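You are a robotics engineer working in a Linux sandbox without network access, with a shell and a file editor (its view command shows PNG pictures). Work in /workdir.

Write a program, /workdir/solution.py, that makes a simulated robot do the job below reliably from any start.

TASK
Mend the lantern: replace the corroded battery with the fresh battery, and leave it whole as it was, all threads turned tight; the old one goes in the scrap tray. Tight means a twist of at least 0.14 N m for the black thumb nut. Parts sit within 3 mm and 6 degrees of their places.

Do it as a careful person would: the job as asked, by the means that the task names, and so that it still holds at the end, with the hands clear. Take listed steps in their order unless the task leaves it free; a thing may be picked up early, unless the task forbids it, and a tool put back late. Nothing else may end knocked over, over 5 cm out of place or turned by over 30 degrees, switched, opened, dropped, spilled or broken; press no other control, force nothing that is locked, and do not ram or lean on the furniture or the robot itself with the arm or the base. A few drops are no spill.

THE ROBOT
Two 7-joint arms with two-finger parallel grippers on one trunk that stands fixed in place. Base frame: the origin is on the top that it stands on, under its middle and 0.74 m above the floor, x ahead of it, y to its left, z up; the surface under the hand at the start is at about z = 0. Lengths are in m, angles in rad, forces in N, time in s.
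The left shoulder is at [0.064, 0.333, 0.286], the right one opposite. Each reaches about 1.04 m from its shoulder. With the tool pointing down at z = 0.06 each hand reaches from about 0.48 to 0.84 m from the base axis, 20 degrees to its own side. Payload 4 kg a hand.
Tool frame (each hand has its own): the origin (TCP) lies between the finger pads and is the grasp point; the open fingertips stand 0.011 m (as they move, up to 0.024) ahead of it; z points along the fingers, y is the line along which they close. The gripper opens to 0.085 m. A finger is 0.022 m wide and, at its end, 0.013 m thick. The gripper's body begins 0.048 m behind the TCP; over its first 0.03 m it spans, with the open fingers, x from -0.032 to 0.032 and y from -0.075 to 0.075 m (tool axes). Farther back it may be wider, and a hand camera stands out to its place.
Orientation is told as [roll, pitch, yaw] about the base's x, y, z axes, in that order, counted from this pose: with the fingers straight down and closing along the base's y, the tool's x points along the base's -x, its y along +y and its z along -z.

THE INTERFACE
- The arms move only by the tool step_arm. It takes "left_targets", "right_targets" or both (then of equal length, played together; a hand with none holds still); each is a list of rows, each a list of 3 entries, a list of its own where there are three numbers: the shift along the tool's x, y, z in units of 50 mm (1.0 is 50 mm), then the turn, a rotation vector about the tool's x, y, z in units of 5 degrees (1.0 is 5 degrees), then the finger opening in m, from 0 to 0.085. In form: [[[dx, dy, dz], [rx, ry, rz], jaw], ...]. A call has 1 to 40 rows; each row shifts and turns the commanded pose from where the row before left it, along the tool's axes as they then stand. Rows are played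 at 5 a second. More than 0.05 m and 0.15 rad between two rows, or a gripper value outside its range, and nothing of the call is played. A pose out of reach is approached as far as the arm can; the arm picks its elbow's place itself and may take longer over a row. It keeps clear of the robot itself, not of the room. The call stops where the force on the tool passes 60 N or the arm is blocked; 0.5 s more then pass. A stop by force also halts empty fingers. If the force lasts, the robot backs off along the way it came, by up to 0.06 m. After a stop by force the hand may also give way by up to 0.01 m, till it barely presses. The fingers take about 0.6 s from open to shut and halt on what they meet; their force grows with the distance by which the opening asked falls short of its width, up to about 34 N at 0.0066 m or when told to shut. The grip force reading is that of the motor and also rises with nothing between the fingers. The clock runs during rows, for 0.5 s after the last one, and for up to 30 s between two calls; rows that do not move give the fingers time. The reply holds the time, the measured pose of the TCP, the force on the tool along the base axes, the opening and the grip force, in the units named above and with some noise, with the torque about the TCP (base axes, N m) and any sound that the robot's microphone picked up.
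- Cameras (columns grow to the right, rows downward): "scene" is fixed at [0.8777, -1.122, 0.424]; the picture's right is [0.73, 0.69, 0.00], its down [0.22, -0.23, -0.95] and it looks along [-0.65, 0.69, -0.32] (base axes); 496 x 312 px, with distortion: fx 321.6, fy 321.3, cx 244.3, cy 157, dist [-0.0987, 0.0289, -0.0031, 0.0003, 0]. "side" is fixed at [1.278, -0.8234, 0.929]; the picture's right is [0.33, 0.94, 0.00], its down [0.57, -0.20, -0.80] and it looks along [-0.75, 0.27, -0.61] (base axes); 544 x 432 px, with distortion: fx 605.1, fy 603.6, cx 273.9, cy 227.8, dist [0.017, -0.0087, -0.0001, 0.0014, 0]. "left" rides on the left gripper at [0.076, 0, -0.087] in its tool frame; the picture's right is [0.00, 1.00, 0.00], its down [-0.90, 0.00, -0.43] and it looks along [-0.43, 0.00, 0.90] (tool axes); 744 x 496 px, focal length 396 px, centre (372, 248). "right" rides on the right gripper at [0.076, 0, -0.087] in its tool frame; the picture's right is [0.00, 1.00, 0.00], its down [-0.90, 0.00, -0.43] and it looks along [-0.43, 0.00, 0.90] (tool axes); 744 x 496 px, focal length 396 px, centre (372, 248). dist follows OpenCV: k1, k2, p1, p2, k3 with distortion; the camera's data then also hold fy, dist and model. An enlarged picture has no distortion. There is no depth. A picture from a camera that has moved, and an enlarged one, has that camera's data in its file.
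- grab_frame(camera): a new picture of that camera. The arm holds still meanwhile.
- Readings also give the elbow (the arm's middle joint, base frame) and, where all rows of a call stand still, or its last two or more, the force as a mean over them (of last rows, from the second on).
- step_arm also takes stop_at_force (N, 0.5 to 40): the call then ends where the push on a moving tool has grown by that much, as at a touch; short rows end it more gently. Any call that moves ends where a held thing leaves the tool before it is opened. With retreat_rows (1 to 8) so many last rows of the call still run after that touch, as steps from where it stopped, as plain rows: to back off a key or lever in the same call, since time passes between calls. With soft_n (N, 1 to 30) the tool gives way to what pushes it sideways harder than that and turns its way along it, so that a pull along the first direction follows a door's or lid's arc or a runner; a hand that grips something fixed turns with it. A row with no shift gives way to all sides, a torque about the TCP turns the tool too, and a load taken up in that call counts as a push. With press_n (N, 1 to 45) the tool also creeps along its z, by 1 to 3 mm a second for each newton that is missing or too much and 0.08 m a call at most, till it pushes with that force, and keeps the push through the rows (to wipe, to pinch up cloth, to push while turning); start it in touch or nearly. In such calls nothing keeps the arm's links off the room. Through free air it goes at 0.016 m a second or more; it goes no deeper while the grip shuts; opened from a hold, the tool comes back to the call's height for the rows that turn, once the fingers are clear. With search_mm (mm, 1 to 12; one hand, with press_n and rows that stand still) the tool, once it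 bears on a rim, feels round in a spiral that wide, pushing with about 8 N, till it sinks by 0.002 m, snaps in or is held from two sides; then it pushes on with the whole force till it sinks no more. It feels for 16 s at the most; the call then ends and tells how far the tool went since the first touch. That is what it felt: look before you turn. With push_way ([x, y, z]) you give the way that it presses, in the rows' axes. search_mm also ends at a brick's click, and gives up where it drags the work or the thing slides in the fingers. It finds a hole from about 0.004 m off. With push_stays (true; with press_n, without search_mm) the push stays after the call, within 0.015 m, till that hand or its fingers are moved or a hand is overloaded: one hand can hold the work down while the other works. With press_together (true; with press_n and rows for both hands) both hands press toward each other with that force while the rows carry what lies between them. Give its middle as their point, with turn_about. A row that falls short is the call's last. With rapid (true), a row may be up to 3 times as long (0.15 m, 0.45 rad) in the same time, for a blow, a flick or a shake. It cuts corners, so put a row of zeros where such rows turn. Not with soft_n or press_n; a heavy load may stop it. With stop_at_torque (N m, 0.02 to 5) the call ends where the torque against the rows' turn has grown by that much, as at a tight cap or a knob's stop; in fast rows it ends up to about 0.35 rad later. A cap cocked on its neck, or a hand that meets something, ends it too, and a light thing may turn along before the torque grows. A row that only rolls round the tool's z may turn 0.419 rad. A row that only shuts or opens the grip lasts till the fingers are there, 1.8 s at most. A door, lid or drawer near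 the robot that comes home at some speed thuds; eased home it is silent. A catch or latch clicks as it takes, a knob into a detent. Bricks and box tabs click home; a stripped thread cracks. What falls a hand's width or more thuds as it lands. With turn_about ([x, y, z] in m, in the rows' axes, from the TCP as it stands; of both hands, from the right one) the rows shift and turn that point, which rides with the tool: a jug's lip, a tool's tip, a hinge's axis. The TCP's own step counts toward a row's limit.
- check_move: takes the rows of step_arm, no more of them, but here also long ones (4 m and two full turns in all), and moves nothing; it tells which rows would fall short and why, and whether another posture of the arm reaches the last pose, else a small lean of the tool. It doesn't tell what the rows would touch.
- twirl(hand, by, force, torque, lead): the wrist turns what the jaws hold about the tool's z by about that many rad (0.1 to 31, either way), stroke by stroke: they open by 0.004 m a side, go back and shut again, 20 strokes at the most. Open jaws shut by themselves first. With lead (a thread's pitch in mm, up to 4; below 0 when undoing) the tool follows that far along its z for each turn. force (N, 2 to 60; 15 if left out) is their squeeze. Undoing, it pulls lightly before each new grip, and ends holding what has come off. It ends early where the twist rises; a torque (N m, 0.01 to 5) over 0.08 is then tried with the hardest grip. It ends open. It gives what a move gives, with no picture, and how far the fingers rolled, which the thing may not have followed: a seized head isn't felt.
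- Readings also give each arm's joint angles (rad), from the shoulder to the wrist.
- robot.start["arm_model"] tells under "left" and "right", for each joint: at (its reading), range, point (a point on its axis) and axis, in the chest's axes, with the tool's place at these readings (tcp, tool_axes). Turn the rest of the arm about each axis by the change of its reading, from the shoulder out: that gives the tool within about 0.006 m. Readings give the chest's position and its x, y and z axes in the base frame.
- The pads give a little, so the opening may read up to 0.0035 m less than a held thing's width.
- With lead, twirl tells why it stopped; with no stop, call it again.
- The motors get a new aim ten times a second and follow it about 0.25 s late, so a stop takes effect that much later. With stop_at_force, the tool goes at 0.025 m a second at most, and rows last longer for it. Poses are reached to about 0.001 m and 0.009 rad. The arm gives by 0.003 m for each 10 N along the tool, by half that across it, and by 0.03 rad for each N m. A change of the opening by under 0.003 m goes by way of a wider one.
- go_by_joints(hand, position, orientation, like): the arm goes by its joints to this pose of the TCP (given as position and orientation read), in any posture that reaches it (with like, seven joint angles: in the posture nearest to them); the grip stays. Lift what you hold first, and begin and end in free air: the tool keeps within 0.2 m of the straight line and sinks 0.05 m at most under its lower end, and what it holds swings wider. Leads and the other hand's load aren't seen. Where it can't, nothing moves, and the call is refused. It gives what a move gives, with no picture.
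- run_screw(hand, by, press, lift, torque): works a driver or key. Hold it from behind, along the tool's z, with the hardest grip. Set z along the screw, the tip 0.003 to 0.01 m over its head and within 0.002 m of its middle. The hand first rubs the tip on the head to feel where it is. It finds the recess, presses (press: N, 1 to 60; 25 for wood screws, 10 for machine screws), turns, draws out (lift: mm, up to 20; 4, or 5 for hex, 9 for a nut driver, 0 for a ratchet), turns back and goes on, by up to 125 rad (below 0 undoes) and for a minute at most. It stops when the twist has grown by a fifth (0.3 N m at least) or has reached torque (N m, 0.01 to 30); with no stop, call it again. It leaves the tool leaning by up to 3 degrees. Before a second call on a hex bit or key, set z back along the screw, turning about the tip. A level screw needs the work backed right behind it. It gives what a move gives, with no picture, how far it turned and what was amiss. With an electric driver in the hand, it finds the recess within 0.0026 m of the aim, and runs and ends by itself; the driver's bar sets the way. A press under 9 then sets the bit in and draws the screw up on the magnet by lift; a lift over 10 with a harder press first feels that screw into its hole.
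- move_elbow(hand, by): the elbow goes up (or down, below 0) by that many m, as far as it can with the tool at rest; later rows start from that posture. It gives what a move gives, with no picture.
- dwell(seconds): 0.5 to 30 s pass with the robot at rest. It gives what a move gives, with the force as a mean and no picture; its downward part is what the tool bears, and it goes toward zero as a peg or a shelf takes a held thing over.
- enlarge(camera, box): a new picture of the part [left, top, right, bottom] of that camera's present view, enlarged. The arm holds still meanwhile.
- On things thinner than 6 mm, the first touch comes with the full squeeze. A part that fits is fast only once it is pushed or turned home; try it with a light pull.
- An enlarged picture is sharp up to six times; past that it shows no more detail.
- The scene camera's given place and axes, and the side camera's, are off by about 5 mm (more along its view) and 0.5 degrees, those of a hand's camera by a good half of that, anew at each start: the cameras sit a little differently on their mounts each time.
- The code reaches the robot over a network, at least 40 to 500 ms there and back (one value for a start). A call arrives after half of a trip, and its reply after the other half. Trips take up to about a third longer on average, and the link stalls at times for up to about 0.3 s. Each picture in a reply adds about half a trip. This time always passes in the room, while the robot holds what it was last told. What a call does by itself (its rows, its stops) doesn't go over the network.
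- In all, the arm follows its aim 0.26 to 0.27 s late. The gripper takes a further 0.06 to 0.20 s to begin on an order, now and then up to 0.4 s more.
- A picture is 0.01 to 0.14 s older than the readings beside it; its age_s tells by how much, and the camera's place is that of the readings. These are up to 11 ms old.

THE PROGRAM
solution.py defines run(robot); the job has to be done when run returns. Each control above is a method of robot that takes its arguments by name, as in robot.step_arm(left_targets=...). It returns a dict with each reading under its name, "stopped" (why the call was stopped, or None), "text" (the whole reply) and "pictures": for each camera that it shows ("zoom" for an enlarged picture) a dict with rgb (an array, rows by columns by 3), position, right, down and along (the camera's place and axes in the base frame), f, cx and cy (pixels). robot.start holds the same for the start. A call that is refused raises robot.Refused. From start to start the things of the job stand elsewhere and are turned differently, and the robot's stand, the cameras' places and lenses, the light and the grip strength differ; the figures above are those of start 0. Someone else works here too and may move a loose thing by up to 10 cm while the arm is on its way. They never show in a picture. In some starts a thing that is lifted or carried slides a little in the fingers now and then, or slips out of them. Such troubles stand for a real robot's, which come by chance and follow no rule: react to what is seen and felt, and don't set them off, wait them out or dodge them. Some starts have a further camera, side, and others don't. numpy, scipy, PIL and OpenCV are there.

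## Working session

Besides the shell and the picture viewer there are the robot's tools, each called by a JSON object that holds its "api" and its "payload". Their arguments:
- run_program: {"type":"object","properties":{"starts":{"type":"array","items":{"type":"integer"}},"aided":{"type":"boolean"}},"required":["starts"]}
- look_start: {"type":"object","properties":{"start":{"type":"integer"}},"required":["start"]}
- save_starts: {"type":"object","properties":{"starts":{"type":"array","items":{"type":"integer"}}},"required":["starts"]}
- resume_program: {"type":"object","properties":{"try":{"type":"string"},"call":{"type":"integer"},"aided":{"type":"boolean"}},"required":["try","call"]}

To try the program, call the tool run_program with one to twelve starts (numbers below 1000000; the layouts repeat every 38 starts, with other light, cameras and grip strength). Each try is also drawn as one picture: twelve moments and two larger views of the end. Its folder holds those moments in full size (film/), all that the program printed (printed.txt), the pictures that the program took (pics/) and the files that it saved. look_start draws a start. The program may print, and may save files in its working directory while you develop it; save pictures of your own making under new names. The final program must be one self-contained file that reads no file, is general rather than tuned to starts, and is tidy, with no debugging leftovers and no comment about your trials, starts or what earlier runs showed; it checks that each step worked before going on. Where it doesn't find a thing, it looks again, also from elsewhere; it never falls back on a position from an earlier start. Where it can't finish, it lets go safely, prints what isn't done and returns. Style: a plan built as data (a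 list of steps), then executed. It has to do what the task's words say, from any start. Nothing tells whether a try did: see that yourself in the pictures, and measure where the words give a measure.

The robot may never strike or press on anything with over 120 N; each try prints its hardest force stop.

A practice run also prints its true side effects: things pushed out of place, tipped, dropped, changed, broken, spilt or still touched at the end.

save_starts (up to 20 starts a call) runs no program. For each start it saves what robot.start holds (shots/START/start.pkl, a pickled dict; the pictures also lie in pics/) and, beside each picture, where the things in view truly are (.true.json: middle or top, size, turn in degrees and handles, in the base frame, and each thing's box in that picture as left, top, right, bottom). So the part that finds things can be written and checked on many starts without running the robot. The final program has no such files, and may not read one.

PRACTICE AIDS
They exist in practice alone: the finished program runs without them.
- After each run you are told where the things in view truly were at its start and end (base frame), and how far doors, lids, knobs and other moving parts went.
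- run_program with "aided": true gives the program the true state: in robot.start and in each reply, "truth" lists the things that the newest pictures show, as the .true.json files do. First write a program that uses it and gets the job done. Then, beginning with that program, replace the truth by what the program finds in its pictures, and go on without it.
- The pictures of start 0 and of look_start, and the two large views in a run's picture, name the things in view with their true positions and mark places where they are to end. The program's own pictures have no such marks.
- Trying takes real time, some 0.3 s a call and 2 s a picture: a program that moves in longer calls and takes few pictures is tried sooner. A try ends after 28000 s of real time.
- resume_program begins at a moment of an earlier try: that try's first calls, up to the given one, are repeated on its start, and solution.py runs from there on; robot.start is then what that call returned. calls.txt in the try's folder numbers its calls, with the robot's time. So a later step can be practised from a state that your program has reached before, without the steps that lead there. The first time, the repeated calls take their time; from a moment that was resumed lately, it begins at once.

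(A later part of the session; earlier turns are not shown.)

```bash
cd /workdir; cat src/f_planner.py
```

```text
# ---------------------------------------------------------------- where the arms can go

MARGIN = 0.02
FLOOR = box(4, 4, -0.1, 0.06)
UNEXPLORED = box(4, 4, -0.1, 0.28)
BATTERY_ROOM = FRESH + [box(0.06, 0.13, 0.06, 0.3)]
SWEEP = 2.1
CREEP = 0.014
# For a free place: its price, the room all round it, and the effort that it may take to get at it.
ROOMINESS = [(0.0, 0.035, 0.5), (0.15, 0.022, 0.8), (0.5, 0.013, 1.2), (1.0, 0.008, 3.0)]


def hover(tool, base):
    """The pose over a grip from which the hand, and what it holds, can move sideways."""
    return at_height(tool, max(tool[2, 3] + 0.1, 0.25 if base is not None and base.name == "lantern" else 0.15))


def alike(one, other):
    return within(one, other, 0.01, 0.1)


def cheapest_path(costs, free):
    """A cheap path from node 0 to node 1 along free edges, or None. As few edges as may be are tried."""
    ahead = 1.2 * dijkstra(costs.T, indices=1)
    queue, reached = [(0, 0, [0])], set()
    for _ in range(1500):
        while queue and queue[0][2][-1] in reached:
            heapq.heappop(queue)
        if not queue:
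            break
        _, spent, path = heapq.heappop(queue)
        last = path[-1]
        if last and not free(path[-2], last):
            continue
        if last == 1:
            return path
        reached.add(last)
        for node in np.flatnonzero(np.isfinite(costs[last] + ahead)).tolist():
            heapq.heappush(queue, (spent + costs[last, node] + ahead[node], spent + costs[last, node], path + [node]))
    return None


class Hazard:
    """The harm that it may do if a thing slips from the hand: 1 low over the bare table, more high up or over
    other things, and most beyond the table's edge. The risk of a way is the hazard summed along it.
    """

    REACH, CELL = 1.2, 0.025

    def __init__(self, scene, thing):
        self.spots = lattice(np.zeros(3), self.REACH, self.CELL)
        room = room_at(scene.solids(thing) + scene.stand, self.spots + 0.002 * UP) - thing.radius
        self.harm = 1 + 5 * ramp(room, 0.02, -0.03) + 20 * ramp(scene.inset(self.spots), 0.09, 0.0)

    def at(self, points):
        x, y = np.moveaxis(np.rint((points[..., :2] + self.REACH) / self.CELL).astype(int), -1, 0)
        return self.harm.reshape(math.isqrt(len(self.harm)), -1)[x, y] + 6 * ramp(points[..., 2], 0.12, 0.4)

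    def swings(self, chain, points):
        """The risk of a swing round the shoulder between each two of these points."""
        polar, back = np.unique(np.c_[chain.bearing(points), chain.radius(points), points[:, 2]].round(3), axis=0,
                                return_inverse=True)
        track = chain.around(*np.moveaxis(np.linspace(polar[:, None], polar, 12), -1, 0))
        risks = (np.linalg.norm(np.diff(track, axis=0), axis=-1) * self.at((track[1:] + track[:-1]) / 2)).sum(0)
        return risks[back][:, back]

    def spread(self, arm, start):
        """The spots on the table's plane that an arm reaches, and the least risk of a way from a point to each."""
        bearings, radii = arm.chain.bearing(self.spots), arm.chain.radius(self.spots)
        least, most = np.clip(arm.sector, -3, 3)
        inside = (0.19 < radii) & (radii < 0.74) & (least < bearings) & (bearings < most)
        tree, harm = KDTree(self.spots[inside]), self.harm[inside]
        steps = tree.sparse_distance_matrix(tree, 1.5 * self.CELL, output_type="coo_matrix")
        steps.data *= (harm[steps.row] + harm[steps.col]) / 2
        return tree.data, dijkstra(steps, indices=tree.query(start)[1])


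class Planner:
    """Works out postures, routes, viewpoints, grips and free places. It moves nothing."""

    def __init__(self, scene):
        self.scene, self.worker, self.ground = scene, None, UNEXPLORED
        self.barred_poses, self.barred_swings = [], []

    def unbar(self):
        self.barred_poses, self.barred_swings = [], []

    def obstacles(self, arm, *but, now=False):
        """What an arm must keep clear of, with the other arm at its home, or as it stands now."""
        scene, idle = self.scene, self.scene.other(arm)
        return (scene.solids(arm, *but) + scene.stand + [WALL.placed(scene.table)]
                + idle.solids(idle.joints if now else idle.home))

    def hand(self, arm):
        """A hand as it travels: with what it holds, or else half shut."""
        load = self.scene.load(arm)
        return np.vstack([hand_balls(round(arm.width, 2)), as_balls(load)]) if load else hand_balls(SLIM)

    def posture(self, arm, pose):
        if (arm.sector[0] < arm.chain.bearing(pose[:3, 3] - WRIST * pose[:3, 2]) < arm.sector[1]
                and not any(each is arm and alike(pose, other) for each, other in self.barred_poses)):
            return arm.chain.solve(pose)
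        return None

    def effort(self, arm, poses, hand, blocks, margin):
        """How awkward the worst of these poses is: 0 for easy, about 1 near a limit, infinity past one."""
        worst = 0.0
        for pose in poses:
            joints = self.posture(arm, pose)
            gap = -1 if joints is None else clearance(blocks, arm.balls(joints, hand))
            if gap < margin:
                return np.inf
            span, roll = arm.chain.span(pose), abs(joints[6])
            worst = max(worst, 0.05 * roll + 1.5 * ramp(roll, 2.15, 2.9) + ramp(span, 0.29, SPANS[0])
                        + ramp(span, 0.63, SPANS[1]) + ramp(gap, margin + 0.025, margin))
        return worst

    # -- routes

    def route(self, arm, goal, now=False):
        """Poses and joint angles by way of which an arm can swing to a pose; None if there is no way."""
        if self.posture(arm, goal) is None:
            return None
        chain, ends = arm.chain, (arm.pose, goal)
        bearings = [chain.bearing(end[:3, 3]) for end in ends]
        rolls = [np.clip(wrap(heading(end) - bearing), -1.5, 1.5) for end, bearing in zip(ends, bearings)]
        levels = ((0.21, 0.4), (0.33, 0.42), (0.48, 0.42))
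        stations = [at_height(end, z) for end in ends for z in (0.22, 0.32, 0.42) if z > end[2, 3] + 0.02]
        stations += [chain.upright(chain.around(bearing, *level), roll)
                     for bearing, roll in zip(bearings, rolls) for level in levels]
        load = self.scene.riders(arm)
        lean = inverse(frame(goal[:3, 3], heading(goal))) @ goal if load else frame(yaw=PI) @ DOWN
        hang = np.linalg.norm(load[0].place[:3, 3]) if load else 0.06
        low = [frame(chain.around(bearing, radius, hang + height), bearing + roll) @ lean
               for bearing in np.linspace(*bearings, int(np.ptp(bearings) / 0.35) + 2)
               for radius in (0.2, 0.26, 0.34, 0.44, 0.56) for height in (0.1, 0.19)
               for roll in np.linspace(-2.25, 2.25, 7)]
        route = self.way_through(arm, goal, stations + low if load else stations, now, MARGIN)
        if route is None:
            stations += low + [shifted(end, spot) for end in ends for spot in lattice(0.05 * UP, 0.07, 0.07)]
            stations += [chain.upright(chain.around(bearing, *level), roll) for bearing in np.arange(-2.8, 2.9, 0.4)
                         for level in levels + ((0.27, 0.25),) for roll in (-1.5, 0, 1.5)]
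            route = self.way_through(arm, goal, stations, now, MARGIN)
        return route or now and self.way_through(arm, goal, stations, now, MARGIN / 2) or None

    def way_through(self, arm, goal, stations, now, margin):
        """The quickest and safest chain of swings by way of some of these poses."""
        hand, blocks = self.hand(arm), self.obstacles(arm, now=now) + [self.ground]
        stops = zip([arm.pose, goal] + stations, [arm.joints] + [self.posture(arm, pose) for pose in [goal] + stations])
        stops = [(pose, angles, gaps(blocks, arm.balls(angles, hand))) for pose, angles in stops if angles is not None]
        least = np.minimum(np.minimum(stops[0][2], stops[1][2]) - 0.002, margin)
        poses, joints, room = map(np.array, zip(*(stop for stop in stops if (stop[2] > least).all())))
        turns = np.abs(joints[:, None] - joints)
        costs = 3 * turns.max(2) + 1
        for thing in self.scene.riders(arm):
            costs += 20 * Hazard(self.scene, thing).swings(arm.chain, (poses @ thing.place)[:, :3, 3])

        @lru_cache(None)
        def free(one, other):
            if any(alike(poses[one], start) and alike(poses[other], end) for start, end in self.barred_swings):
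                return False
            need = np.minimum(np.minimum(room[one], room[other]), margin) - 0.004
            shares = np.linspace(0, 1, int(15 * turns[one, other].max()) + 8)[1:-1]
            return all((gaps(blocks, arm.balls(joints[one] + share * (joints[other] - joints[one]), hand)) > need).all()
                       for share in np.r_[shares[2::4], shares[::4], shares[1::2]])

        near_by = turns[:, :, 0] < (7 if len(poses) < 20 else 0.6)
        near_by[0, 1] = True
        path = cheapest_path(np.where(near_by, costs, np.inf), free)
        if path is None:
            return None
        on_path = np.isin(np.arange(len(poses)), path)
        path = cheapest_path(np.where(np.outer(on_path, on_path), costs, np.inf), free)
        return [(poses[node], joints[node]) for node in path[1:]]

    def allot(self, arm):
        """Sets how far an arm can swing round, and its home: as far from the other arm as the wall allows."""
        chain, blocks = arm.chain, self.scene.stand + [WALL.placed(self.scene.table)]
        postures = {bearing: chain.solve(chain.upright(chain.around(bearing, 0.21, 0.4)))
                    for bearing in np.arange(-3, 3.01, 0.1)}
        runs = [list(run) for free, run in itertools.groupby(postures, key=lambda bearing: clearance(
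            blocks, arm.balls(postures[bearing], hand_balls(OPEN))) > MARGIN + 0.01) if free]
        if runs:
            run = min(runs, key=lambda run: np.abs(run - chain.bearing(arm.pose[:3, 3])).min())
            arm.sector = run[0] - 0.3, run[-1] + 0.3
            outward = np.sign(chain.shoulder[1]) * PI / 2
            bearing = min(run[1:-1] or run, key=lambda each: abs(each - outward))
            stretched = chain.solve(chain.upright(chain.around(bearing, 0.38, 0.4)))
            roomy = abs(bearing - outward) < 0.3 and clearance(blocks, arm.balls(stretched, hand_balls(OPEN))) > 0.06
            arm.home = stretched if roomy else postures[bearing]

    # -- viewpoints

    def vantages(self, arm, poses, points, cost):
        """The poses that an arm can take, with the share of these points that each shows; the best first."""
        scene, idle = self.scene, self.scene.other(arm)
        cover = [block for block in scene.solids(arm) + scene.stand + idle.solids(idle.home) if block.opaque]
        view, load, shares = copy.copy(arm.view), scene.load(arm), []
        view.arms = []
        for pose in poses:
            view.given = pose @ LENS
            shares.append(view.shows(points, cover + [block.placed(pose) for block in load]).mean())
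        blocks, hand = self.obstacles(arm) + [self.ground], self.hand(arm)
        offers = (offer for offer in sorted(zip(shares, poses), key=lambda offer: cost(offer[1]) - offer[0])
                  if self.effort(arm, offer[1:], hand, blocks, MARGIN) < 1.2)
        return (offer for offer in itertools.islice(offers, 8) if self.route(arm, offer[1]))

    def overlooks(self, arm, points, views):
        """Poses high over the table that show these points, away from where those views were taken."""
        chain = arm.chain
        poses = [chain.upright(chain.around(bearing, radius, 0.41), roll) for bearing in np.arange(-2.8, 2.9, 0.4)
                 for radius in (0.25, 0.45) for roll in (-2, -1, 0, 1, 2)]
        poses = [pose for pose in poses if self.scene.on_table(pose[:3, 3], -0.15)
                 and all(np.linalg.norm((pose @ LENS)[:3, 3] - view.eye) > 0.05 for view in views)]
        return self.vantages(arm, poses, points, lambda pose: 0.02 * sum(apart(arm.pose, pose)))

    def viewpoints(self, arm, thing, eyes):
        """Poses for a close look at a thing, away from where the camera has been already."""
        block = main_block([block.placed(thing.pose) for block in self.scene.model(thing)])
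        top = carry(block.pose, block.ring(24)[0] + block.half[2] * UP)
        middle = at_height(thing.pose, top[:, 2].max())[:3, 3]
        poses = [arm.chain.upright(spot + rise * UP, roll) for spot in lattice(middle, 0.14, 0.07)
                 for rise in (0.12, 0.2, 0.3) for roll in (-2.1, -1.4, -0.7, 0, 0.7, 1.4, 2.1)]
        poses = [pose for pose in poses if 0.26 < arm.chain.span(pose) < 0.69
                 and all(np.linalg.norm((pose @ LENS)[:3, 3] - eye) > 0.15 for eye in eyes)]

        def cost(pose):
            return 2 * np.linalg.norm((pose @ LENS)[:3, 3] - middle) + 0.04 * apart(arm.pose, pose)[1]

        return self.vantages(arm, sorted(poses, key=cost)[:250], top, cost)

    # -- grips

    def access(self, arm, grip, thing, base, pose, spare=0.0):
        """The effort for an arm to take a thing from this pose on this base, or to put it there."""
        tool, hand = pose @ grip, hand_balls(thing.opening)
        if not SPANS[0] < arm.chain.span(tool) < SPANS[1] or carry(tool, hand[:, :3])[:, 2].min() < 0:
            return np.inf
        blocks = self.obstacles(arm, *((thing, base) if base is self.scene.lantern else (thing,)))
        poses = [tool, between(tool, hover(tool, base), 0.5)]
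        if thing.blocks is NUT and base is self.scene.lantern:
            poses += [arm.chain.upright(tool[:3, 3], roll) for roll in np.linspace(-SWEEP, SWEEP, 5)]
        effort = self.effort(arm, poses, hand, blocks, 0.001 + spare)
        if effort < np.inf:
            effort = max(effort, self.effort(arm, [hover(tool, base)], hand, blocks, 0.003 + spare))
        return effort

    def priced(self, holds):
        """These grips for either arm, each with a price: the working arm and an upright hand are cheapest."""
        return [(0.4 * (arm is not self.worker) + 4 * (1 + grip[2, 2]), arm, grip)
                for arm in self.scene.arms for grip in holds]

    def holds(self, thing, base):
        """The arms and grips that may serve for a thing on this base, each with a price."""
        if base is self.scene.lantern:
            return [(0.0, self.worker, grip) for grip in thing.grips]
        return self.priced(thing.grips + thing.spare_grips)

    def options(self, thing, base, poses, holds=None):
        """The ways to get at a thing in one of these poses, as (cost, arm, grip, pose); the cheapest first."""
        ways = [(price + self.access(arm, grip, thing, base, pose), arm, grip, pose)
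                for price, arm, grip in (self.holds(thing, base) if holds is None else holds) for pose in poses]
        return sorted((way for way in ways if way[0] < np.inf), key=lambda way: way[0])

    def first_grip(self, thing, takers):
        """The arm and grip to take a thing with: one of the takers, else one that can hand it on; or None."""
        ways = self.options(thing, thing.base, [thing.pose])
        direct = [way for way in ways if any(way[1] is taker and way[2] is hold for _, taker, hold in takers)]
        for _, arm, grip, _ in (direct if takers else ways)[:4]:
            if self.route(arm, hover(thing.pose @ grip, thing.base)):
                return arm, grip
        for _, arm, grip, _ in ways[:8] if takers else ():
            if (self.route(arm, hover(thing.pose @ grip, thing.base))
                    and self.parking(thing, arm, grip, takers) is not None):
                return arm, grip
        return None

    def slide(self, thing):
        """An arm, a way to press on a thing that no hand gets round, and the nearest pose where one does; or None."""
        scene, start = self.scene, thing.pose
        foot, blocks = as_balls(thing.blocks), scene.solids(thing) + scene.stand
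        least = np.minimum(gaps(blocks, moved_balls(start, foot)) - 0.001, 0.01)
        ways = self.options(thing, None, [start], self.priced(thing.presses))
        shifts = sorted(lattice(np.zeros(3), 0.15, 0.025), key=np.linalg.norm)
        for limit, shift in itertools.product((0.8, 2.5), shifts if ways else ()):
            path = [shifted(start, share * shift) for share in np.linspace(0.2, 1, 5)]
            if (all((gaps(blocks, moved_balls(pose, foot)) > least).all() for pose in path)
                    and scene.on_table(carry(path[-1], foot[:, :3]), 0.01).all()
                    and all(any(way[0] < limit for way in self.options(thing, None, [pose])) for pose in path[:2:-1])):
                for _, arm, press, _ in ways:
                    if (all(self.access(arm, press, thing, None, pose) < 3 for pose in path)
                            and self.route(arm, hover(start @ press, None))):
                        return arm, press, path[-1]
        return None

    # -- places

    def places(self, thing, spots, costs, yaws):
        """Poses at these spots in which a thing stands free on the table, with the effort that each is worth.

        Cheap and roomy ones come first.
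        """
        scene = self.scene
        foot, blocks = as_balls(scene.model(thing)), scene.solids(thing) + scene.stand
        wanted = [block.placed(each.pose) for each, room in ((scene.lantern, LANTERN), (scene.fresh, BATTERY_ROOM))
                  if each is not thing and each.base is None for block in room]
        room = room_at(blocks, spots + 0.01 * UP) - thing.radius
        choices = [(costs[index] + price, index, spare, limit) for price, spare, limit in ROOMINESS
                   for index in np.flatnonzero(scene.on_table(spots, 0.03) & (room > spare))]
        for _, index, spare, limit in sorted(choices):
            for yaw in yaws(spots[index]):
                pose = frame(spots[index], yaw)
                balls = moved_balls(pose, foot)
                if (scene.on_table(balls[:, :3], max(spare, 0.02)).all() and clearance(blocks, balls) > spare
                        and clearance(wanted, balls) > 1.6 * spare):
                    yield pose, limit

    def parking(self, thing, arm, grip, takers):
        """A free place where an arm with this grip can set a thing down, and one of the takers can get at it."""
        scene, chain = self.scene, arm.chain
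        spots, risks = Hazard(scene, thing).spread(arm, thing.pose[:3, 3] * (1, 1, 0))

        def strain(each):
            return np.abs(each.chain.radius(spots) - 0.44)

        def yaws(spot):
            return chain.bearing(spot) - heading(grip) + np.array([0, 0.8, -0.8, 1.6, -1.6, 2.2, -2.2])

        strains = np.maximum(strain(arm), np.min([strain(taker) for _, taker, _ in takers], 0))
        spots, risks, strains = (each[strains < 0.3] for each in (spots, risks, strains))
        post = chain.bearing(np.zeros(3))
        past_post = (chain.bearing(spots) < post) != (chain.bearing(thing.pose[:3, 3]) < post)
        hemmed_in = ramp(room_at(scene.stand + scene.solids(thing), spots + 0.14 * UP), 0.2, 0.08)
        costs = 0.4 * risks + 6 * strains ** 2 + 0.3 * past_post + 0.2 * hemmed_in
        fitting = (pose for pose, limit in itertools.islice(self.places(thing, spots, costs, yaws), 4000)
                   if self.access(arm, grip, thing, None, pose) < limit
                   and any(self.access(taker, hold, thing, None, pose) < limit for _, taker, hold in takers))
        return next((pose for pose in itertools.islice(fitting, 12)
                     if not thing.held or self.route(arm, hover(pose @ grip, None))), None)

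    def haul(self, goal, ways):
        """Of these ways to take the lantern, an arm and grip that carry it to a pose, and three stops; or None."""
        lantern, start = self.scene.lantern, self.scene.lantern.pose
        holds = [(arm, grip) for _, arm, grip, _ in ways if self.access(arm, grip, lantern, None, goal) < 3]
        leg, aside = apart(start, goal)[0] / 2, np.cross(UP, (goal - start)[:3, 3])
        for bend, lift, (arm, grip) in itertools.product((0, 0.15, -0.15), (0.012, 0.06), holds):
            hand = np.vstack([hand_balls(0.02), moved_balls(inverse(grip), as_balls(self.scene.model(lantern)))])
            blocks, middle = self.obstacles(arm, lantern), shifted(between(start, goal, 0.5), bend * aside)
            stops = [shifted(pose, lift * UP) for pose in (start, middle, goal)]
            if all(self.effort(arm, [between(end, stops[1], share) @ grip for end in stops[::2]], hand, blocks,
                               0.003 + min(0.1 * share * leg, 0.007)) < 4
                   for share in np.linspace(1, 0, int(leg / 0.02) + 3)):
                return arm, grip, stops
        return None

    def workable(self, arm, pose, limit):
        """Whether an arm gets at every part if the lantern stands there, either way round, and creeps a little."""
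        lantern = self.scene.lantern
        return all(any(self.access(arm, grip, part, lantern, pose @ frame(yaw=turn) @ part.seat, CREEP) < limit
                       for grip in part.grips) for part in self.scene.riders(lantern) for turn in BOTH_WAYS)

    def workplace(self):
        """The arm that is to do the work, and where the lantern is to go for it (None if it can stay)."""
        lantern, choices = self.scene.lantern, []
        middle, ways = lantern.pose[:3, 3], self.options(lantern, None, [lantern.pose])[:8]
        prices = {limit: price for price, _, limit in ROOMINESS}
        for arm in sorted(self.scene.arms, key=lambda each: abs(each.chain.radius(middle) - 0.35)):
            relays = 0.15 * sum(not 0.24 < arm.chain.radius(thing.pose[:3, 3]) < 0.66
                                for thing in (self.scene.tray, self.scene.fresh))
            choices += [(relays + prices[limit], arm, None) for limit in prices
                        if self.workable(arm, lantern.pose, limit)][:1]
            spots = np.array([spot for spot in lattice(middle, 0.5, 0.02) if 0.26 < arm.chain.radius(spot) < 0.58])
            for pose, limit in self.places(lantern, spots, np.linalg.norm(spots - middle, axis=1),
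                                           lambda _: heading(lantern.pose) + np.array([0, 0.4, -0.4, 0.8, -0.8])):
                cost = relays + 0.1 + apart(lantern.pose, pose)[0] + prices[limit]
                if cost > min([choice[0] for choice in choices] + [2]):
                    break
                if self.workable(arm, pose, limit) and self.haul(pose, ways):
                    choices.append((cost, arm, pose))
                    break
        if not choices:
            raise Trouble("no place was found where an arm gets at the whole lantern")
        return min(choices, key=lambda choice: choice[0])[1:]
```

```bash
cd /workdir; sed -n 1,330p src/g_job.py
```

```text
# ---------------------------------------------------------------- the job

NUDGES = [(0, 0), (-0.0015, 0), (0.0015, 0)]
PITCH = 0.0008
NUT_HELD, NUT_LOOSE = 0.018, 0.032
TIGHT = 0.22


class Job:
    """The steps of the plan, and the skills that they are made of. A step that raises Trouble can be done again."""

    def __init__(self, robot):
        self.robot, self.scene = robot, Scene(robot)
        self.planner = Planner(self.scene)
        self.lantern, self.tray, self.things = self.scene.lantern, self.scene.tray, self.scene.things
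        self.overviews, self.lost, self.origin = [], [], None

    # -- moving about

    def move(self, arm, goal):
        if within(arm.pose, goal, 0.02, 0.2):
            return arm.go(goal)
        if arm.jaw > SLIM and not self.scene.riders(arm):
            arm.grip(SLIM)
        for _ in range(5):
            route = self.planner.route(arm, goal, now=True)
            if route is None:
                break
            try:
                for pose, joints in route:
                    arm.swing(joints)
                return
            except self.robot.Refused:
                self.planner.barred_swings.append((arm.pose, pose))
        self.planner.barred_poses.append((arm, goal))
        raise Trouble("the arm found no way")

    def stow(self, arm):
        home = arm.chain.forward(arm.home)[0]
        if apart(arm.pose, home)[0] > 0.02:
            self.move(arm, home)

    def travel(self, arm, goal):
        self.stow(self.scene.other(arm))
        self.move(arm, goal)

    # -- looking

    def find_table(self):
        scene = self.scene
        self.overviews = [scene.view(arm) for arm in scene.arms]
        self.overviews += [View(self.robot.grab_frame(camera=name)["pictures"][name], scene.robot_blocks())
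                           for name in self.robot.start["pictures"] if name not in ("left", "right")]
        scene.find_table(self.overviews)
        for arm in scene.arms:
            self.planner.allot(arm)

    def scan(self):
        """Takes pictures from above that together show the table as far as the arms reach."""
        scene, views = self.scene, []
        cells = lattice(np.zeros(3), 1, 0.05)
        cells = cells[[min(arm.chain.radius(cell) for arm in scene.arms) < 0.7 for cell in cells]]
        unseen = np.ones(len(cells), bool)
        while len(views) < 7:
            wanted = cells[unseen & scene.on_table(cells, 0.02)]
            offers = [(share * len(wanted) - 8 * (arm is not self.planner.worker), share * len(wanted), arm, pose)
                      for arm in scene.arms if len(wanted)
                      for share, pose in itertools.islice(self.planner.overlooks(arm, wanted, self.overviews), 1)]
            _, gain, arm, pose = max(offers, key=lambda offer: offer[0], default=(0, 0, None, None))
            if gain < 12:
                break
            self.travel(arm, pose)
            views.append(scene.view(arm))
            self.overviews.append(views[-1])
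            unseen &= ~(views[-1].shows(cells, scene.solids()) & (np.linalg.norm(cells - views[-1].eye, axis=1) < 0.75))
        return views

    def find(self, *names):
        """Searches the whole table for things."""
        views, missing = self.scan(), []
        if self.planner.ground is UNEXPLORED:
            self.scene.find_table(self.overviews)
        for thing in (self.things[name] for name in names):
            matches = [self.scene.search(thing, [view], np.zeros(3), 1) for view in views]
            best = max(filter(None, matches), key=lambda match: match.worth, default=None)
            if best is None:
                missing.append(thing.name)
            else:
                thing.rest(None, best.pose)
        if missing:
            raise Trouble(f"the {missing[0]} is not to be seen")

    def survey(self):
        self.find(*(name for name in ("tray", "lantern", "leaflet", "fresh battery") if not self.things[name].known))
        self.planner.ground = FLOOR

    def close_views(self, thing, count, arm=None):
        """Takes pictures of a thing from near by, each from another side, and hands out those taken so far."""
        arms, views = [arm] if arm else sorted(self.scene.arms, key=lambda each: (
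            each is not self.planner.worker, each.chain.radius(thing.pose[:3, 3]))), []
        for _ in range(count):
            offers = ((each, pose) for each in arms for share, pose in itertools.islice(
                self.planner.viewpoints(each, thing, [view.eye for view in views]), 1) if share > 0.3)
            arm, pose = next(offers, (None, None))
            if arm is None:
                return
            self.travel(arm, pose)
            views.append(self.scene.view(arm))
            yield views

    def look_at(self, thing, arm=None):
        """Looks at a thing closely, from as many sides as it takes, and then all over the table."""
        if not any(self.scene.sight(thing, views[-1:]).good for views in self.close_views(thing, 3, arm)):
            self.find(thing.bearers[-1].name)
            if thing.base is not None:
                self.lost.append(thing)
            raise Trouble(f"the {thing.name} was not where it had been")

    def hunt(self, thing):
        """Looks for a thing that has fallen: near by from two sides at a time, and then all over the table."""
        if not any(len(views) > 1 and self.scene.trace(thing, views[-2:]) for views in self.close_views(thing, 4)):
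            self.find(thing.name)

    def calibrate(self, arm, thing):
        """Fits the mount of a hand's camera to pictures of a thing from all sides; tells whether they agree."""
        model, views, arm.mount = self.scene.model(thing), [], None
        middle, top = thing.pose[:3, 3], as_balls(model)[:, 2].max()
        for roll, rise in ((-2.1, 0.08), (-0.7, 0.16), (0.7, 0.08), (2.1, 0.16)):
            poses = [arm.chain.upright(spot + (top + rise) * UP, roll) for spot in lattice(middle, 0.09, 0.03)]
            for share, pose in itertools.islice(self.planner.vantages(
                    arm, poses, middle[None] + top * UP, lambda pose: np.linalg.norm(pose[:2, 3] - middle[:2])), 1):
                if share:
                    self.travel(arm, pose)
                    views.append(self.scene.view(arm))
        if len(views) > 1:
            match = Match(model, thing.pose, views, self.scene.solids(thing), reaches=(24, 14, 8, 4, 3, 3))
            if match.share > 0.7:
                thing.rest(thing.base, match.pose)
                arm.mount = match.mount
        return arm.mount is not None

    def find_contacts(self):
        """Finds out which way round the battery and its bar lie in the open lantern."""
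        bar, old, fresh = (self.things[name] for name in ("bar", "corroded battery", "fresh battery"))
        self.look_at(self.lantern, self.planner.worker)
        view = self.planner.worker.view
        fits = [Match(BAR, self.lantern.pose @ frame(yaw=turn) @ bar.seat, [view], []) for turn in BOTH_WAYS]
        if fits[0].good == fits[1].good:
            raise Trouble("the bar is not to be seen")
        for thing in (bar, old, fresh):
            thing.seat = frame(yaw=PI * fits[1].good) @ thing.seat
        bar.place, old.place = bar.seat, old.seat

    # -- taking and putting

    def expect(self, thing, pose, play):
        if not within(pose, thing.pose, play, 0.15):
            raise Trouble(f"the {thing.name} has moved")

    def hover_over(self, thing, arm, grip):
        """Brings a hand over a thing, and makes sure that it is still there."""
        planned = thing.pose
        self.travel(arm, hover(planned @ grip, thing.base))
        if not self.scene.sight(thing, [self.scene.view(arm)]).good:
            self.look_at(thing)
            self.expect(thing, planned, 0.012)
            self.travel(arm, hover(planned @ grip, thing.base))
        self.expect(thing, planned, 0.012)

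    def reach_for(self, thing, arm, grip):
        """Brings the open fingers round a thing, and watches it on the way."""
        self.hover_over(thing, arm, grip)
        arm.grip(thing.opening)
        depth = as_balls(self.scene.model(thing))[:, 2].max() - grip[2, 3] + 0.04
        for height, play, aim in ((depth, 0.012, 0.001), (0, 0.004, 0.0007)):
            planned, goal = thing.pose, shifted(thing.pose @ grip, height * UP)
            arm.line(goal, 0.005, stop_at_force=3)
            if self.scene.sight(thing, [self.scene.view(arm)]).absent or apart(arm.pose, goal)[0] > 0.004:
                raise Trouble(f"the fingers do not get round the {thing.name}")
            self.expect(thing, planned, play)
            arm.settle(shifted(thing.pose @ grip, height * UP), aim)

    def check_grip(self, thing, arm):
        if not arm.holds(thing.width):
            raise Trouble(f"the {thing.name} is not between the fingers")

    def take(self, thing, arm, grip, lift=None):
        for target in (thing.bearers[-1], self.tray, self.lantern):
            if arm.mount is None and not target.round:
                self.calibrate(arm, target)
        base = thing.base
        threaded = thing.blocks is NUT and base is self.lantern and np.hypot(*(thing.place - thing.seat)[:2, 3]) < 0.006
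        if threaded:
            grip = inverse(thing.pose) @ arm.chain.upright((thing.pose @ grip)[:3, 3], -SWEEP)
        self.reach_for(thing, arm, grip)
        arm.grip(thing.width - 0.009)
        self.check_grip(thing, arm)
        if threaded:
            self.unscrew(thing, arm)
        turn = heading(inverse(thing.pose) @ arm.pose @ DOWN) if thing.blocks is NUT else 0
        thing.rest(arm, thing.pose @ frame(yaw=turn))
        thing.place[1, 3] = 0
        thing.gripped, start = thing.place, arm.pose
        if base is self.lantern:
            stuck = arm.line(shifted(start, thing.mouth * UP), 0.005, stop_at_force=thing.weight + 3)
            self.check_grip(thing, arm)
            if stuck:
                arm.touch(arm.pose[2, 3] - start[2, 3], force=thing.weight + 6)
                self.release(thing, base)
                self.lost.append(thing)
                raise Trouble(f"the {thing.name} sticks")
        arm.go(hover(start, base) if lift is None else shifted(start, lift * UP), step=0.01)
        self.check_grip(thing, arm)
        self.scene.sight_held(thing)

    def slide(self, thing):
        """Presses on a thing with the shut fingers, and slides it over the table to where a hand gets round it."""
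        way = self.planner.slide(thing)
        if way is None:
            raise Trouble(f"no hand gets at the {thing.name}")
        arm, press, goal = way
        self.hover_over(thing, arm, press)
        arm.grip(0)
        arm.go(shifted(thing.pose @ press, 0.01 * UP), step=0.005, stop_at_force=3)
        if not arm.touch(0.02):
            raise Trouble(f"the {thing.name} is not under the fingers")
        force, before = 8 + 2 * thing.weight, arm.pose
        arm.press(0.01, force)
        arm.line(shifted(arm.pose, goal[:3, 3] - thing.pose[:3, 3]), 0.004, press_n=force, push_way=arm.downward)
        thing.rest(None, shifted(thing.pose, (arm.pose - before)[:3, 3] * (1, 1, 0)))
        arm.play(arm.relax() + arm.rise(0.02))
        self.lift_clear(arm)
        self.look_at(thing)

    def pick_up(self, thing, takers):
        way = self.planner.first_grip(thing, takers)
        for remedy in (self.look_at, self.slide) if thing.base is None else (self.look_at,):
            if way is None:
                remedy(thing)
                way = self.planner.first_grip(thing, takers)
        if way is None:
            raise Trouble(f"no hand gets at the {thing.name}")
        self.take(thing, *way)

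    def set_down(self, thing, goal):
        """Lowers the held thing by feel till it stands; it may hang lower in the fingers than it seems."""
        arm = thing.base
        above = shifted(goal, min(thing.pose[2, 3] - goal[2, 3], 0.03) * UP)
        arm.go(above @ inverse(thing.place), step=0.005, stop_at_force=3)
        met = arm.touch(thing.pose[2, 3] - goal[2, 3] + 0.01)
        self.check_grip(thing, arm)
        if not met or thing.pose[2, 3] > goal[2, 3] + 0.022:
            raise Trouble(f"the {thing.name} does not come to stand")

    def insert(self, thing):
        """Lets the held part sink into its seat; feels round for the way in where it catches."""
        arm, goal, slack = thing.base, self.lantern.pose @ thing.seat, min(thing.mouth / 5, 0.006)
        arm.go(shifted(goal, (thing.mouth + 0.005) * UP) @ inverse(thing.place), step=0.005, stop_at_force=3)
        self.scene.sight_held(thing)
        for nudge in NUDGES:
            self.scene.confirm(self.lantern, arm.view)
            arm.settle(goal @ frame((*nudge, thing.mouth)) @ inverse(thing.place))
            arm.press(thing.mouth + 0.003)
            for feel in (False, True):
                if feel:
                    arm.feel_round()
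                    arm.press(thing.pose[2, 3] - goal[2, 3] + 0.003)
                self.check_grip(thing, arm)
                if thing.pose[2, 3] - goal[2, 3] > slack:
                    self.scene.sight_held(thing)
                if abs(thing.pose[2, 3] - goal[2, 3]) < slack and arm.force[2] > 1.5 - thing.weight:
                    return
        raise Trouble(f"the {thing.name} does not go down to its place")

    def release(self, thing, base):
        arm, pose = thing.base, thing.pose
        arm.grip(thing.opening)
        thing.stand(base, pose)
        arm.go(shifted(arm.pose, 0.04 * UP), step=0.005, stop_at_force=6)
        arm.go(hover(shifted(arm.pose, -0.04 * UP), base), step=0.01)

    def put(self, thing, base, place):
        """Puts the held thing on the table or in another thing, at a pose given in the frame of that."""
        arm, goal = thing.base, place if base is None else base.pose @ place
        self.travel(arm, hover(goal @ inverse(thing.place), base))
        self.check_grip(thing, arm)
        self.scene.sight_held(thing)
        if base is not None:
            self.scene.confirm(base, arm.view)
        if base is not self.lantern:
            self.set_down(thing, goal)
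        elif thing.blocks is NUT:
            self.screw_on(thing, arm)
        else:
            self.insert(thing)
        self.release(thing, base)

    def set_aside(self, thing, takers):
        arm, grip = thing.base, inverse(thing.gripped)
        place = self.planner.parking(thing, arm, grip, takers or [(0, arm, grip)])
        if place is None:
            raise Trouble(f"there is no free place for the {thing.name}")
        self.put(thing, None, place)

    def bring(self, thing, base, places):
        """Brings a thing to one of these places in a base, by way of the table if no one grip serves both ends."""
        planner = self.planner
        self.look_at(base, planner.worker if base is self.lantern else None)
        for _ in range(4):
            goals = [base.pose @ place for place in places]
            ends = planner.options(thing, base, goals)
            takers = [(0, arm, grip) for _, arm, grip, _ in ends]
            if not thing.held:
                self.pick_up(thing, takers)
            arm, grip = thing.base, inverse(thing.place)
            if thing.blocks is NUT:
                goals = [frame(goals[0][:3, 3], heading(arm.chain.upright(goals[0][:3, 3], SWEEP) @ thing.place))]
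            suited = arm is planner.worker and any(within(grip, hold, 0.005, 0.1) for hold in thing.grips)
            ways = planner.options(thing, base, goals, [(0, arm, grip)])
            if ways and (suited or base is not self.lantern):
                return self.put(thing, base, inverse(base.pose) @ ways[0][3])
            self.set_aside(thing, takers)
        raise Trouble(f"no grip takes the {thing.name} to the {base.name}")

    def haul(self, goal):
        """Carries the closed lantern by its handle, low over the table."""
        lantern = self.lantern
        way = self.planner.haul(goal, self.planner.options(lantern, None, [lantern.pose]))
```

```bash
cd /workdir; sed -n 331,600p src/g_job.py
```

```text
        if way is None:
            raise Trouble("there is no way to carry the lantern")
        arm, grip, stops = way
        self.take(lantern, arm, grip, stops[0][2, 3])
        for stop in stops[1:]:
            arm.go(stop @ inverse(lantern.place), step=0.008, stop_at_force=8)
            self.check_grip(lantern, arm)
        self.set_down(lantern, goal)
        self.release(lantern, None)
        self.look_at(lantern)
        self.expect(lantern, goal, 0.015)

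    # -- threads

    def on_thread(self, arm):
        """Pulls lightly on the nut in the fingers; tells whether the thread holds it."""
        start = arm.pose[2, 3]
        for _ in range(8):
            arm.play(arm.rise(0.0012 + GIVE * max(arm.force[2], 0)) + arm.still(3))
            if arm.force[2] < -2.5:
                return True
            if arm.pose[2, 3] > start + 0.0025:
                return False
        raise Trouble("the hand does not rise")

    def unscrew(self, nut, arm):
        """Turns the gripped nut, stroke by stroke, till a light pull lifts it."""
        offset, start = inverse(arm.pose) @ nut.pose, arm.pose
        arm.play(arm.still(2), press_n=8)
        arm.play(arm.roll(0.8, 0.1), press_n=8)
        arm.play(arm.relax() + arm.roll(2 * SWEEP - 0.8) + arm.still(2))
        for stroke in range(1, 25):
            self.check_grip(nut, arm)
            if not self.on_thread(arm):
                nut.rest(nut.base, shifted(arm.pose, (0, 0, -offset[2, 3])) @ DOWN)
                return arm.grip(nut.width - 0.009)
            self.regrip(arm, shifted(start, min(stroke * PITCH * SWEEP / PI, 0.005) * UP), -SWEEP)
            arm.play(arm.still() + arm.roll(2 * SWEEP) + arm.still(2))
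        raise Trouble("the nut does not come off")

    def regrip(self, arm, pose, roll):
        """Opens the fingers a little, goes to the place of that pose and rolls back. The next row shuts them."""
        arm.jaw = NUT_LOOSE
        shift = (inverse(arm.pose) @ pose)[:3, 3]
        arm.play(arm.still() + arm.relax() + [arm.row(shift)] + arm.roll(roll - arm.rolled))
        arm.jaw = NUT_HELD

    def screw_on(self, nut, arm):
        """Starts the held nut on its stud and runs it down till it meets the hood."""
        arm.go(at_height(arm.pose, nut.seat[2, 3] + nut.mouth + 0.005 + nut.place[2, 3]), step=0.005, stop_at_force=3)
        self.scene.sight_held(nut)
        planned = self.lantern.pose
        self.scene.sight(self.lantern, [arm.view])
        self.expect(self.lantern, planned, 0.008)
        seat = (self.lantern.pose @ nut.seat)[:3, 3]
        arm.settle(frame(seat + nut.mouth * UP, heading(nut.pose)) @ inverse(nut.place))
        arm.press(nut.mouth + 0.003, 4)
        landed = nut.pose[2, 3]
        if landed > seat[2] + 0.0055:
            arm.feel_round()
        self.check_grip(nut, arm)
        if nut.pose[2, 3] < landed - 0.004:
            raise Trouble("the nut went down beside its stud")
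        arm.play(arm.roll(-2 * SWEEP), press_n=4)
        if not self.on_thread(arm):
            raise Trouble("the nut did not take the thread")
        nut.rest(self.lantern, self.lantern.pose @ nut.seat)
        self.run_down(nut, arm, 0.0045)
        nut.rest(arm, nut.pose)

    def run_down(self, nut, arm, gap):
        """Turns a nut that has about this far to go, stroke by stroke, till the twist rises."""
        lowest = at_height(arm.pose, (nut.pose @ nut.grips[0])[2, 3])
        for stroke in range(20):
            self.regrip(arm, shifted(lowest, max(gap - stroke * PITCH * SWEEP / PI, 0) * UP), SWEEP)
            stopped = arm.play(arm.still() + arm.roll(-2 * SWEEP), stop_at_torque=0.12)
            self.check_grip(nut, arm)
            if stopped:
                return
        raise Trouble("the nut does not come down on the hood")

    def tighten(self, name):
        """Turns a nut to the torque, and takes a new grip to feel that it stays there."""
        nut, arm = self.things[name], self.planner.worker
        grip = inverse(nut.pose) @ arm.chain.upright(nut.pose[:3, 3] + 0.0295 * UP, 1.0)
        self.reach_for(nut, arm, grip)
        for _ in range(6):
            arm.grip(0)
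            self.check_grip(nut, arm)
            arm.play(arm.still(2), press_n=10)
            before = arm.pose
            stopped = arm.play(arm.roll(-0.9, 0.03), press_n=10, stop_at_torque=TIGHT)
            arm.grip(nut.opening)
            if stopped and apart(before, arm.pose)[1] < 0.06:
                return arm.go(hover(arm.pose, self.lantern), step=0.01)
            if not stopped:
                self.run_down(nut, arm, 0.002)
                self.regrip(arm, at_height(arm.pose, (nut.pose @ grip)[2, 3]), 1.0)
        raise Trouble("the nut does not get tight")

    # -- steps

    def make_room(self):
        """Chooses the working arm, and carries the lantern to where that gets at all of it."""
        self.look_at(self.lantern)
        if self.origin is None:
            self.origin = self.lantern.pose
        self.planner.worker, goal = self.planner.workplace()
        if goal is not None:
            self.haul(goal)

    def true_up(self):
        if not self.calibrate(self.planner.worker, self.lantern):
            self.make_room()
            raise Trouble("the pictures of the lantern do not agree")

    def take_off(self, name):
        part = self.things[name]
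        if part.base in (self.lantern, self.tray):
            self.pick_up(part, [])
        if part.held:
            self.set_aside(part, [])

    def scrap(self, name):
        thing = self.things[name]

        def scrapped():
            return thing.base is self.tray and (np.abs(thing.place[:3, 3]) < (0.05, 0.035, 0.012)).all()

        if not scrapped():
            self.bring(thing, self.tray, [frame((0, 0, TRAY_FLOOR), yaw) for yaw in np.arange(12) * PI / 6])
        self.look_at(thing)
        if not scrapped():
            raise Trouble(f"the {name} is not well in the tray")

    def put_in(self, name):
        part = self.things[name]
        if not part.seated:
            self.bring(part, self.lantern, [part.seat])
        if self.scene.sight(part, [self.scene.view(self.planner.worker)]).absent or not part.seated:
            self.lost.append(part)
            raise Trouble(f"the {name} is not seen in its place")

    def return_lantern(self):
        """Carries the lantern back to where it stood, or as near to that as a hand gets."""
        self.look_at(self.lantern)
        here = self.lantern.pose
        ways = self.planner.options(self.lantern, None, [here])
        for goal in (between(self.origin, here, share) for share in np.linspace(0, 1, 9)):
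            if within(here, goal, 0.015, 0.15):
                return
            if self.planner.haul(goal, ways):
                return self.haul(goal)

    def clear_hands(self):
        for arm in self.scene.arms:
            self.stow(arm)

    # -- after trouble

    def note_loss(self, thing):
        """Takes a thing that has left the fingers to lie as high as it can, till it has been seen again."""
        x, y, z = thing.pose[:3, 3]
        for base, top in ((self.lantern, 0.181), (self.tray, 0.032), (None, 0.0)):
            if base is None or base is not thing and np.hypot(*(base.pose[:2, 3] - (x, y))) < 0.13:
                thing.rest(None, frame((x, y, min(z, top)), heading(thing.pose)))
                return self.lost.append(thing)

    def lift_clear(self, arm):
        """Takes a hand straight up, with what it holds. The lantern, and a part that sticks, are let go."""
        for thing in self.scene.riders(arm):
            if not arm.holds(thing.width):
                self.note_loss(thing)
        load = self.scene.riders(arm)
        if not load and arm.jaw < arm.width - 0.002:
            arm.grip(min(arm.width + 0.008, OPEN))
        if self.lantern in load:
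            arm.touch(self.lantern.pose[2, 3] + 0.01)
            return self.release(self.lantern, None)
        over_lantern = self.lantern.known and np.hypot(*(arm.pose - self.lantern.pose)[:2, 3]) < 0.17
        height = 0.25 if over_lantern else 0.15
        if arm.pose[2, 3] < height - 0.005:
            stuck = arm.line(at_height(arm.pose, height), 0.005, stop_at_force=5 + sum(thing.weight for thing in load))
            if stuck and load:
                arm.grip(load[0].opening)
                self.note_loss(load[0])
                self.lift_clear(arm)

    def recover(self):
        """Lifts the hands clear, and finds what has been lost."""
        for arm in self.scene.arms:
            self.lift_clear(arm)
        while self.lost:
            self.hunt(self.lost[-1])
            self.lost.pop()

    def let_go(self):
        """Ends the work unfinished: sets down what a hand holds, and takes the hands away."""
        self.lost.clear()
        for arm in self.scene.arms:
            self.lift_clear(arm)
            for thing in self.scene.riders(arm):
                self.set_aside(thing, [])
        self.clear_hands()


PLAN = [
    ("find the table", Job.find_table),
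    ("find the things on it", Job.survey),
    ("make room to work on the lantern", Job.make_room),
    ("true up the hand's camera", Job.true_up),
    ("take off the first nut", Job.take_off, "first nut"),
    ("take off the second nut", Job.take_off, "second nut"),
    ("take off the hood", Job.take_off, "hood"),
    ("take off the globe", Job.take_off, "globe"),
    ("take off the deck", Job.take_off, "deck"),
    ("see which way the battery lies", Job.find_contacts),
    ("take out the bar", Job.take_off, "bar"),
    ("scrap the corroded battery", Job.scrap, "corroded battery"),
    ("put in the fresh battery", Job.put_in, "fresh battery"),
    ("put back the bar", Job.put_in, "bar"),
    ("put back the deck", Job.put_in, "deck"),
    ("put back the globe", Job.put_in, "globe"),
    ("put back the hood", Job.put_in, "hood"),
    ("screw on the second nut", Job.put_in, "second nut"),
    ("screw on the first nut", Job.put_in, "first nut"),
    ("tighten the first nut", Job.tighten, "first nut"),
    ("tighten the second nut", Job.tighten, "second nut"),
    ("return the lantern to its place", Job.return_lantern),
    ("take the hands away", Job.clear_hands),
]


def attempt(job, words, step, *arguments):
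    """Does a step, and again after trouble; tells whether it worked."""
    job.planner.unbar()
    for repeat in range(8):
        try:
            if repeat:
                job.recover()
            step(job, *arguments)
            return True
        except (Trouble, job.robot.Refused) as trouble:
            print(f"To {words}: {trouble}.")
    return False


def run(robot):
    job = Job(robot)
    for index, step in enumerate(PLAN):
        if not attempt(job, *step):
            attempt(job, "let go", Job.let_go)
            print("Not done: " + "; ".join(words for words, *_ in PLAN[index:]) + ".")
            return
    print("The lantern is mended.")
```

```bash
cd /workdir; for s in 121 122; do echo "######## $s"; grep -n "INJECT\|TROUBLE\|trace\|====\|search" runs/031_start$s/log.txt | cut -c1-230 | head -40; done
```

```text
######## 121
1:==== 0 find the table (call 0)
6:==== 1 find the things on it (call 4)
24:       search tray good 38/39 doubt 0.4 (0.4031 -0.5812 -0.0000) -16.4
25:       search tray None 
26:       search tray None 
27:       search tray good 42/50 doubt 0.4 (0.4108 -0.5740 -0.0000) -16.4
28:       search tray None 
29:       search lantern good 126/138 doubt 0.3 ERR(-0.8 -0.3 -0.0) -0.2F tilt 0/0.0
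30:       search lantern good 122/131 doubt 0.1 ERR(2.5 0.8 0.0) -0.3F tilt 0/0.0
31:       search lantern good 148/161 doubt 0.3 ERR(0.8 3.7 0.0) -0.3F tilt 0/0.0
32:       search lantern good 79/81 doubt 0.4 ERR(2.1 0.9 -0.0) -0.2F tilt 0/0.0
33:       search lantern None 
34:       search leaflet good 81/93 doubt 0.7 (0.5668 -0.2971 -0.0000) -40.9
35:       search leaflet None 
36:       search leaflet good 55/58 doubt 0.4 (0.5676 -0.2977 -0.0000) -40.7
37:       search leaflet None 
38:       search leaflet None 
39:       search fresh battery None 
40:       search fresh battery None 
41:       search fresh battery None 
42:       search fresh battery good 49/52 doubt 0.5 ERR(1.7 0.2 -0.0) -0.4 tilt 0/0.0
43:       search fresh battery None 
44:==== 2 make room to work on the lantern (call 21)
86:==== 3 true up the hand's camera (call 55)
96:==== 4 take off the first nut (call 63)
150:#### INJECT first nut at [ 0.305 -0.222  0.219] speed 0.05 from lantern 0.06
154:!!!! TROUBLE INJECTED first nut [('take_off', 1779), ('pick_up', 1574), ('_take', 2069), ('take', 1543), ('go', 664), ('_line', 2093), ('_drop', 2083)]
159:       trace first nut True ERR(-0.1 -0.1 -0.1) 0.0F tilt 0/1.4 lantern [([0.305, -0.222, 0.166], 0), ([0.389, -0.318, 0.161], 0)]
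160:==== 4 take off the first nut (call 117)
187:!!!! TROUBLE stopped (right hand): the force on the tool passed its limit at 78 N (the readings are from after the stop); the commanded pose is now the measured one [('take_off', 1781), ('set_aside', 1634), ('put', 1616), ('tr
188:==== 4 take off the first nut (call 136)
197:==== 5 take off the second nut (call 143)
201:       search lantern good 117/157 doubt 0.2 ERR(0.2 -0.0 0.0) -1.1 tilt 0/0.0
228:       search lantern good 86/113 doubt 0.2 ERR(0.1 0.4 -0.0) -0.6 tilt 0/0.0
229:       search lantern good 87/112 doubt 0.2 ERR(-0.5 0.1 0.0) -0.4 tilt 0/0.0
230:       search lantern None 
231:       search lantern good 95/125 doubt 0.3 ERR(0.0 -0.6 0.0) -0.2 tilt 0/0.0
232:!!!! TROUBLE the second nut was not where it had been [('take_off', 1779), ('pick_up', 1574), ('_take', 2069), ('take', 1526), ('reach_for', 1503), ('hover_over', 1496), ('look_at', 1448)]
237:       trace second nut False ERR(120.5 -42.6 0.0) 0.0 tilt 0/0.0 lantern [([0.225, 0.075, 0.009], 0), ([0.168, -0.163, 0.161], 0)]
240:       trace second nut False ERR(120.5 -42.6 0.0) 0.0 tilt 0/0.0 lantern [([0.225, 0.075, 0.009], 0), ([0.168, -0.163, 0.161], 0)]
######## 122
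1:==== 0 find the table (call 0)
6:==== 1 find the things on it (call 4)
27:       search tray None 
28:       search tray good 33/34 doubt 0.4 ERR(0.8 2.6 -0.0) -0.5 tilt 0/0.0
29:       search tray None 
30:       search tray None 
31:       search tray good 47/56 doubt 0.4 ERR(-3.4 -2.8 -0.0) -0.4 tilt 0/0.0
32:       search lantern None 
33:       search lantern good 149/153 doubt 0.1 ERR(0.8 3.5 0.0) 0.1 tilt 0/0.0
34:       search lantern None 
35:       search lantern None 
36:       search lantern good 155/170 doubt 0.2 ERR(-4.3 -2.3 0.0) 0.1 tilt 0/0.0
37:       search leaflet good 49/54 doubt 0.4 (0.5576 -0.2610 -0.0000) -35.9
38:       search leaflet None 
39:       search leaflet None 
40:       search leaflet None 
41:       search leaflet None 
42:       search fresh battery good 38/46 doubt 0.7 ERR(3.3 3.9 -0.0) 0.2 tilt 0/0.0
43:       search fresh battery good 47/52 doubt 0.4 ERR(2.5 5.5 -0.0) 0.2 tilt 0/0.0
44:       search fresh battery good 30/32 doubt 0.8 ERR(2.5 7.7 -0.0) 0.9 tilt 0/0.0
45:       search fresh battery None 
46:       search fresh battery good 47/48 doubt 0.4 ERR(-3.4 1.4 -0.0) 0.1 tilt 0/0.0
47:==== 2 make room to work on the lantern (call 24)
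84:==== 3 true up the hand's camera (call 53)
94:==== 4 take off the first nut (call 61)
144:#### INJECT first nut at [ 0.328 -0.425  0.243] speed 0.05 from lantern 0.06
148:!!!! TROUBLE INJECTED first nut [('take_off', 1779), ('pick_up', 1574), ('_take', 2069), ('take', 1543), ('go', 664), ('_line', 2093), ('_drop', 2083)]
153:       trace first nut True ERR(-0.9 0.2 0.5) 0.0 tilt 0/4.1 lantern [([0.356, -0.301, 0.161], 0), ([0.327, -0.425, 0.166], 0)]
154:==== 4 take off the first nut (call 111)
188:==== 5 take off the second nut (call 136)
191:       search lantern None 
196:       search lantern None 
201:       search lantern None 
206:       search lantern None 
231:       search lantern None 
232:       search lantern good 104/121 doubt 0.2 ERR(-0.3 -0.4 0.0) -0.4F tilt 0/0.0
233:       search lantern None 
234:       search lantern None 
235:       search lantern None 
236:!!!! TROUBLE the second nut was not where it had been [('take_off', 1779), ('pick_up', 1574), ('_take', 2069), ('take', 1526), ('reach_for', 1503), ('hover_over', 1496), ('look_at', 1448)]
```

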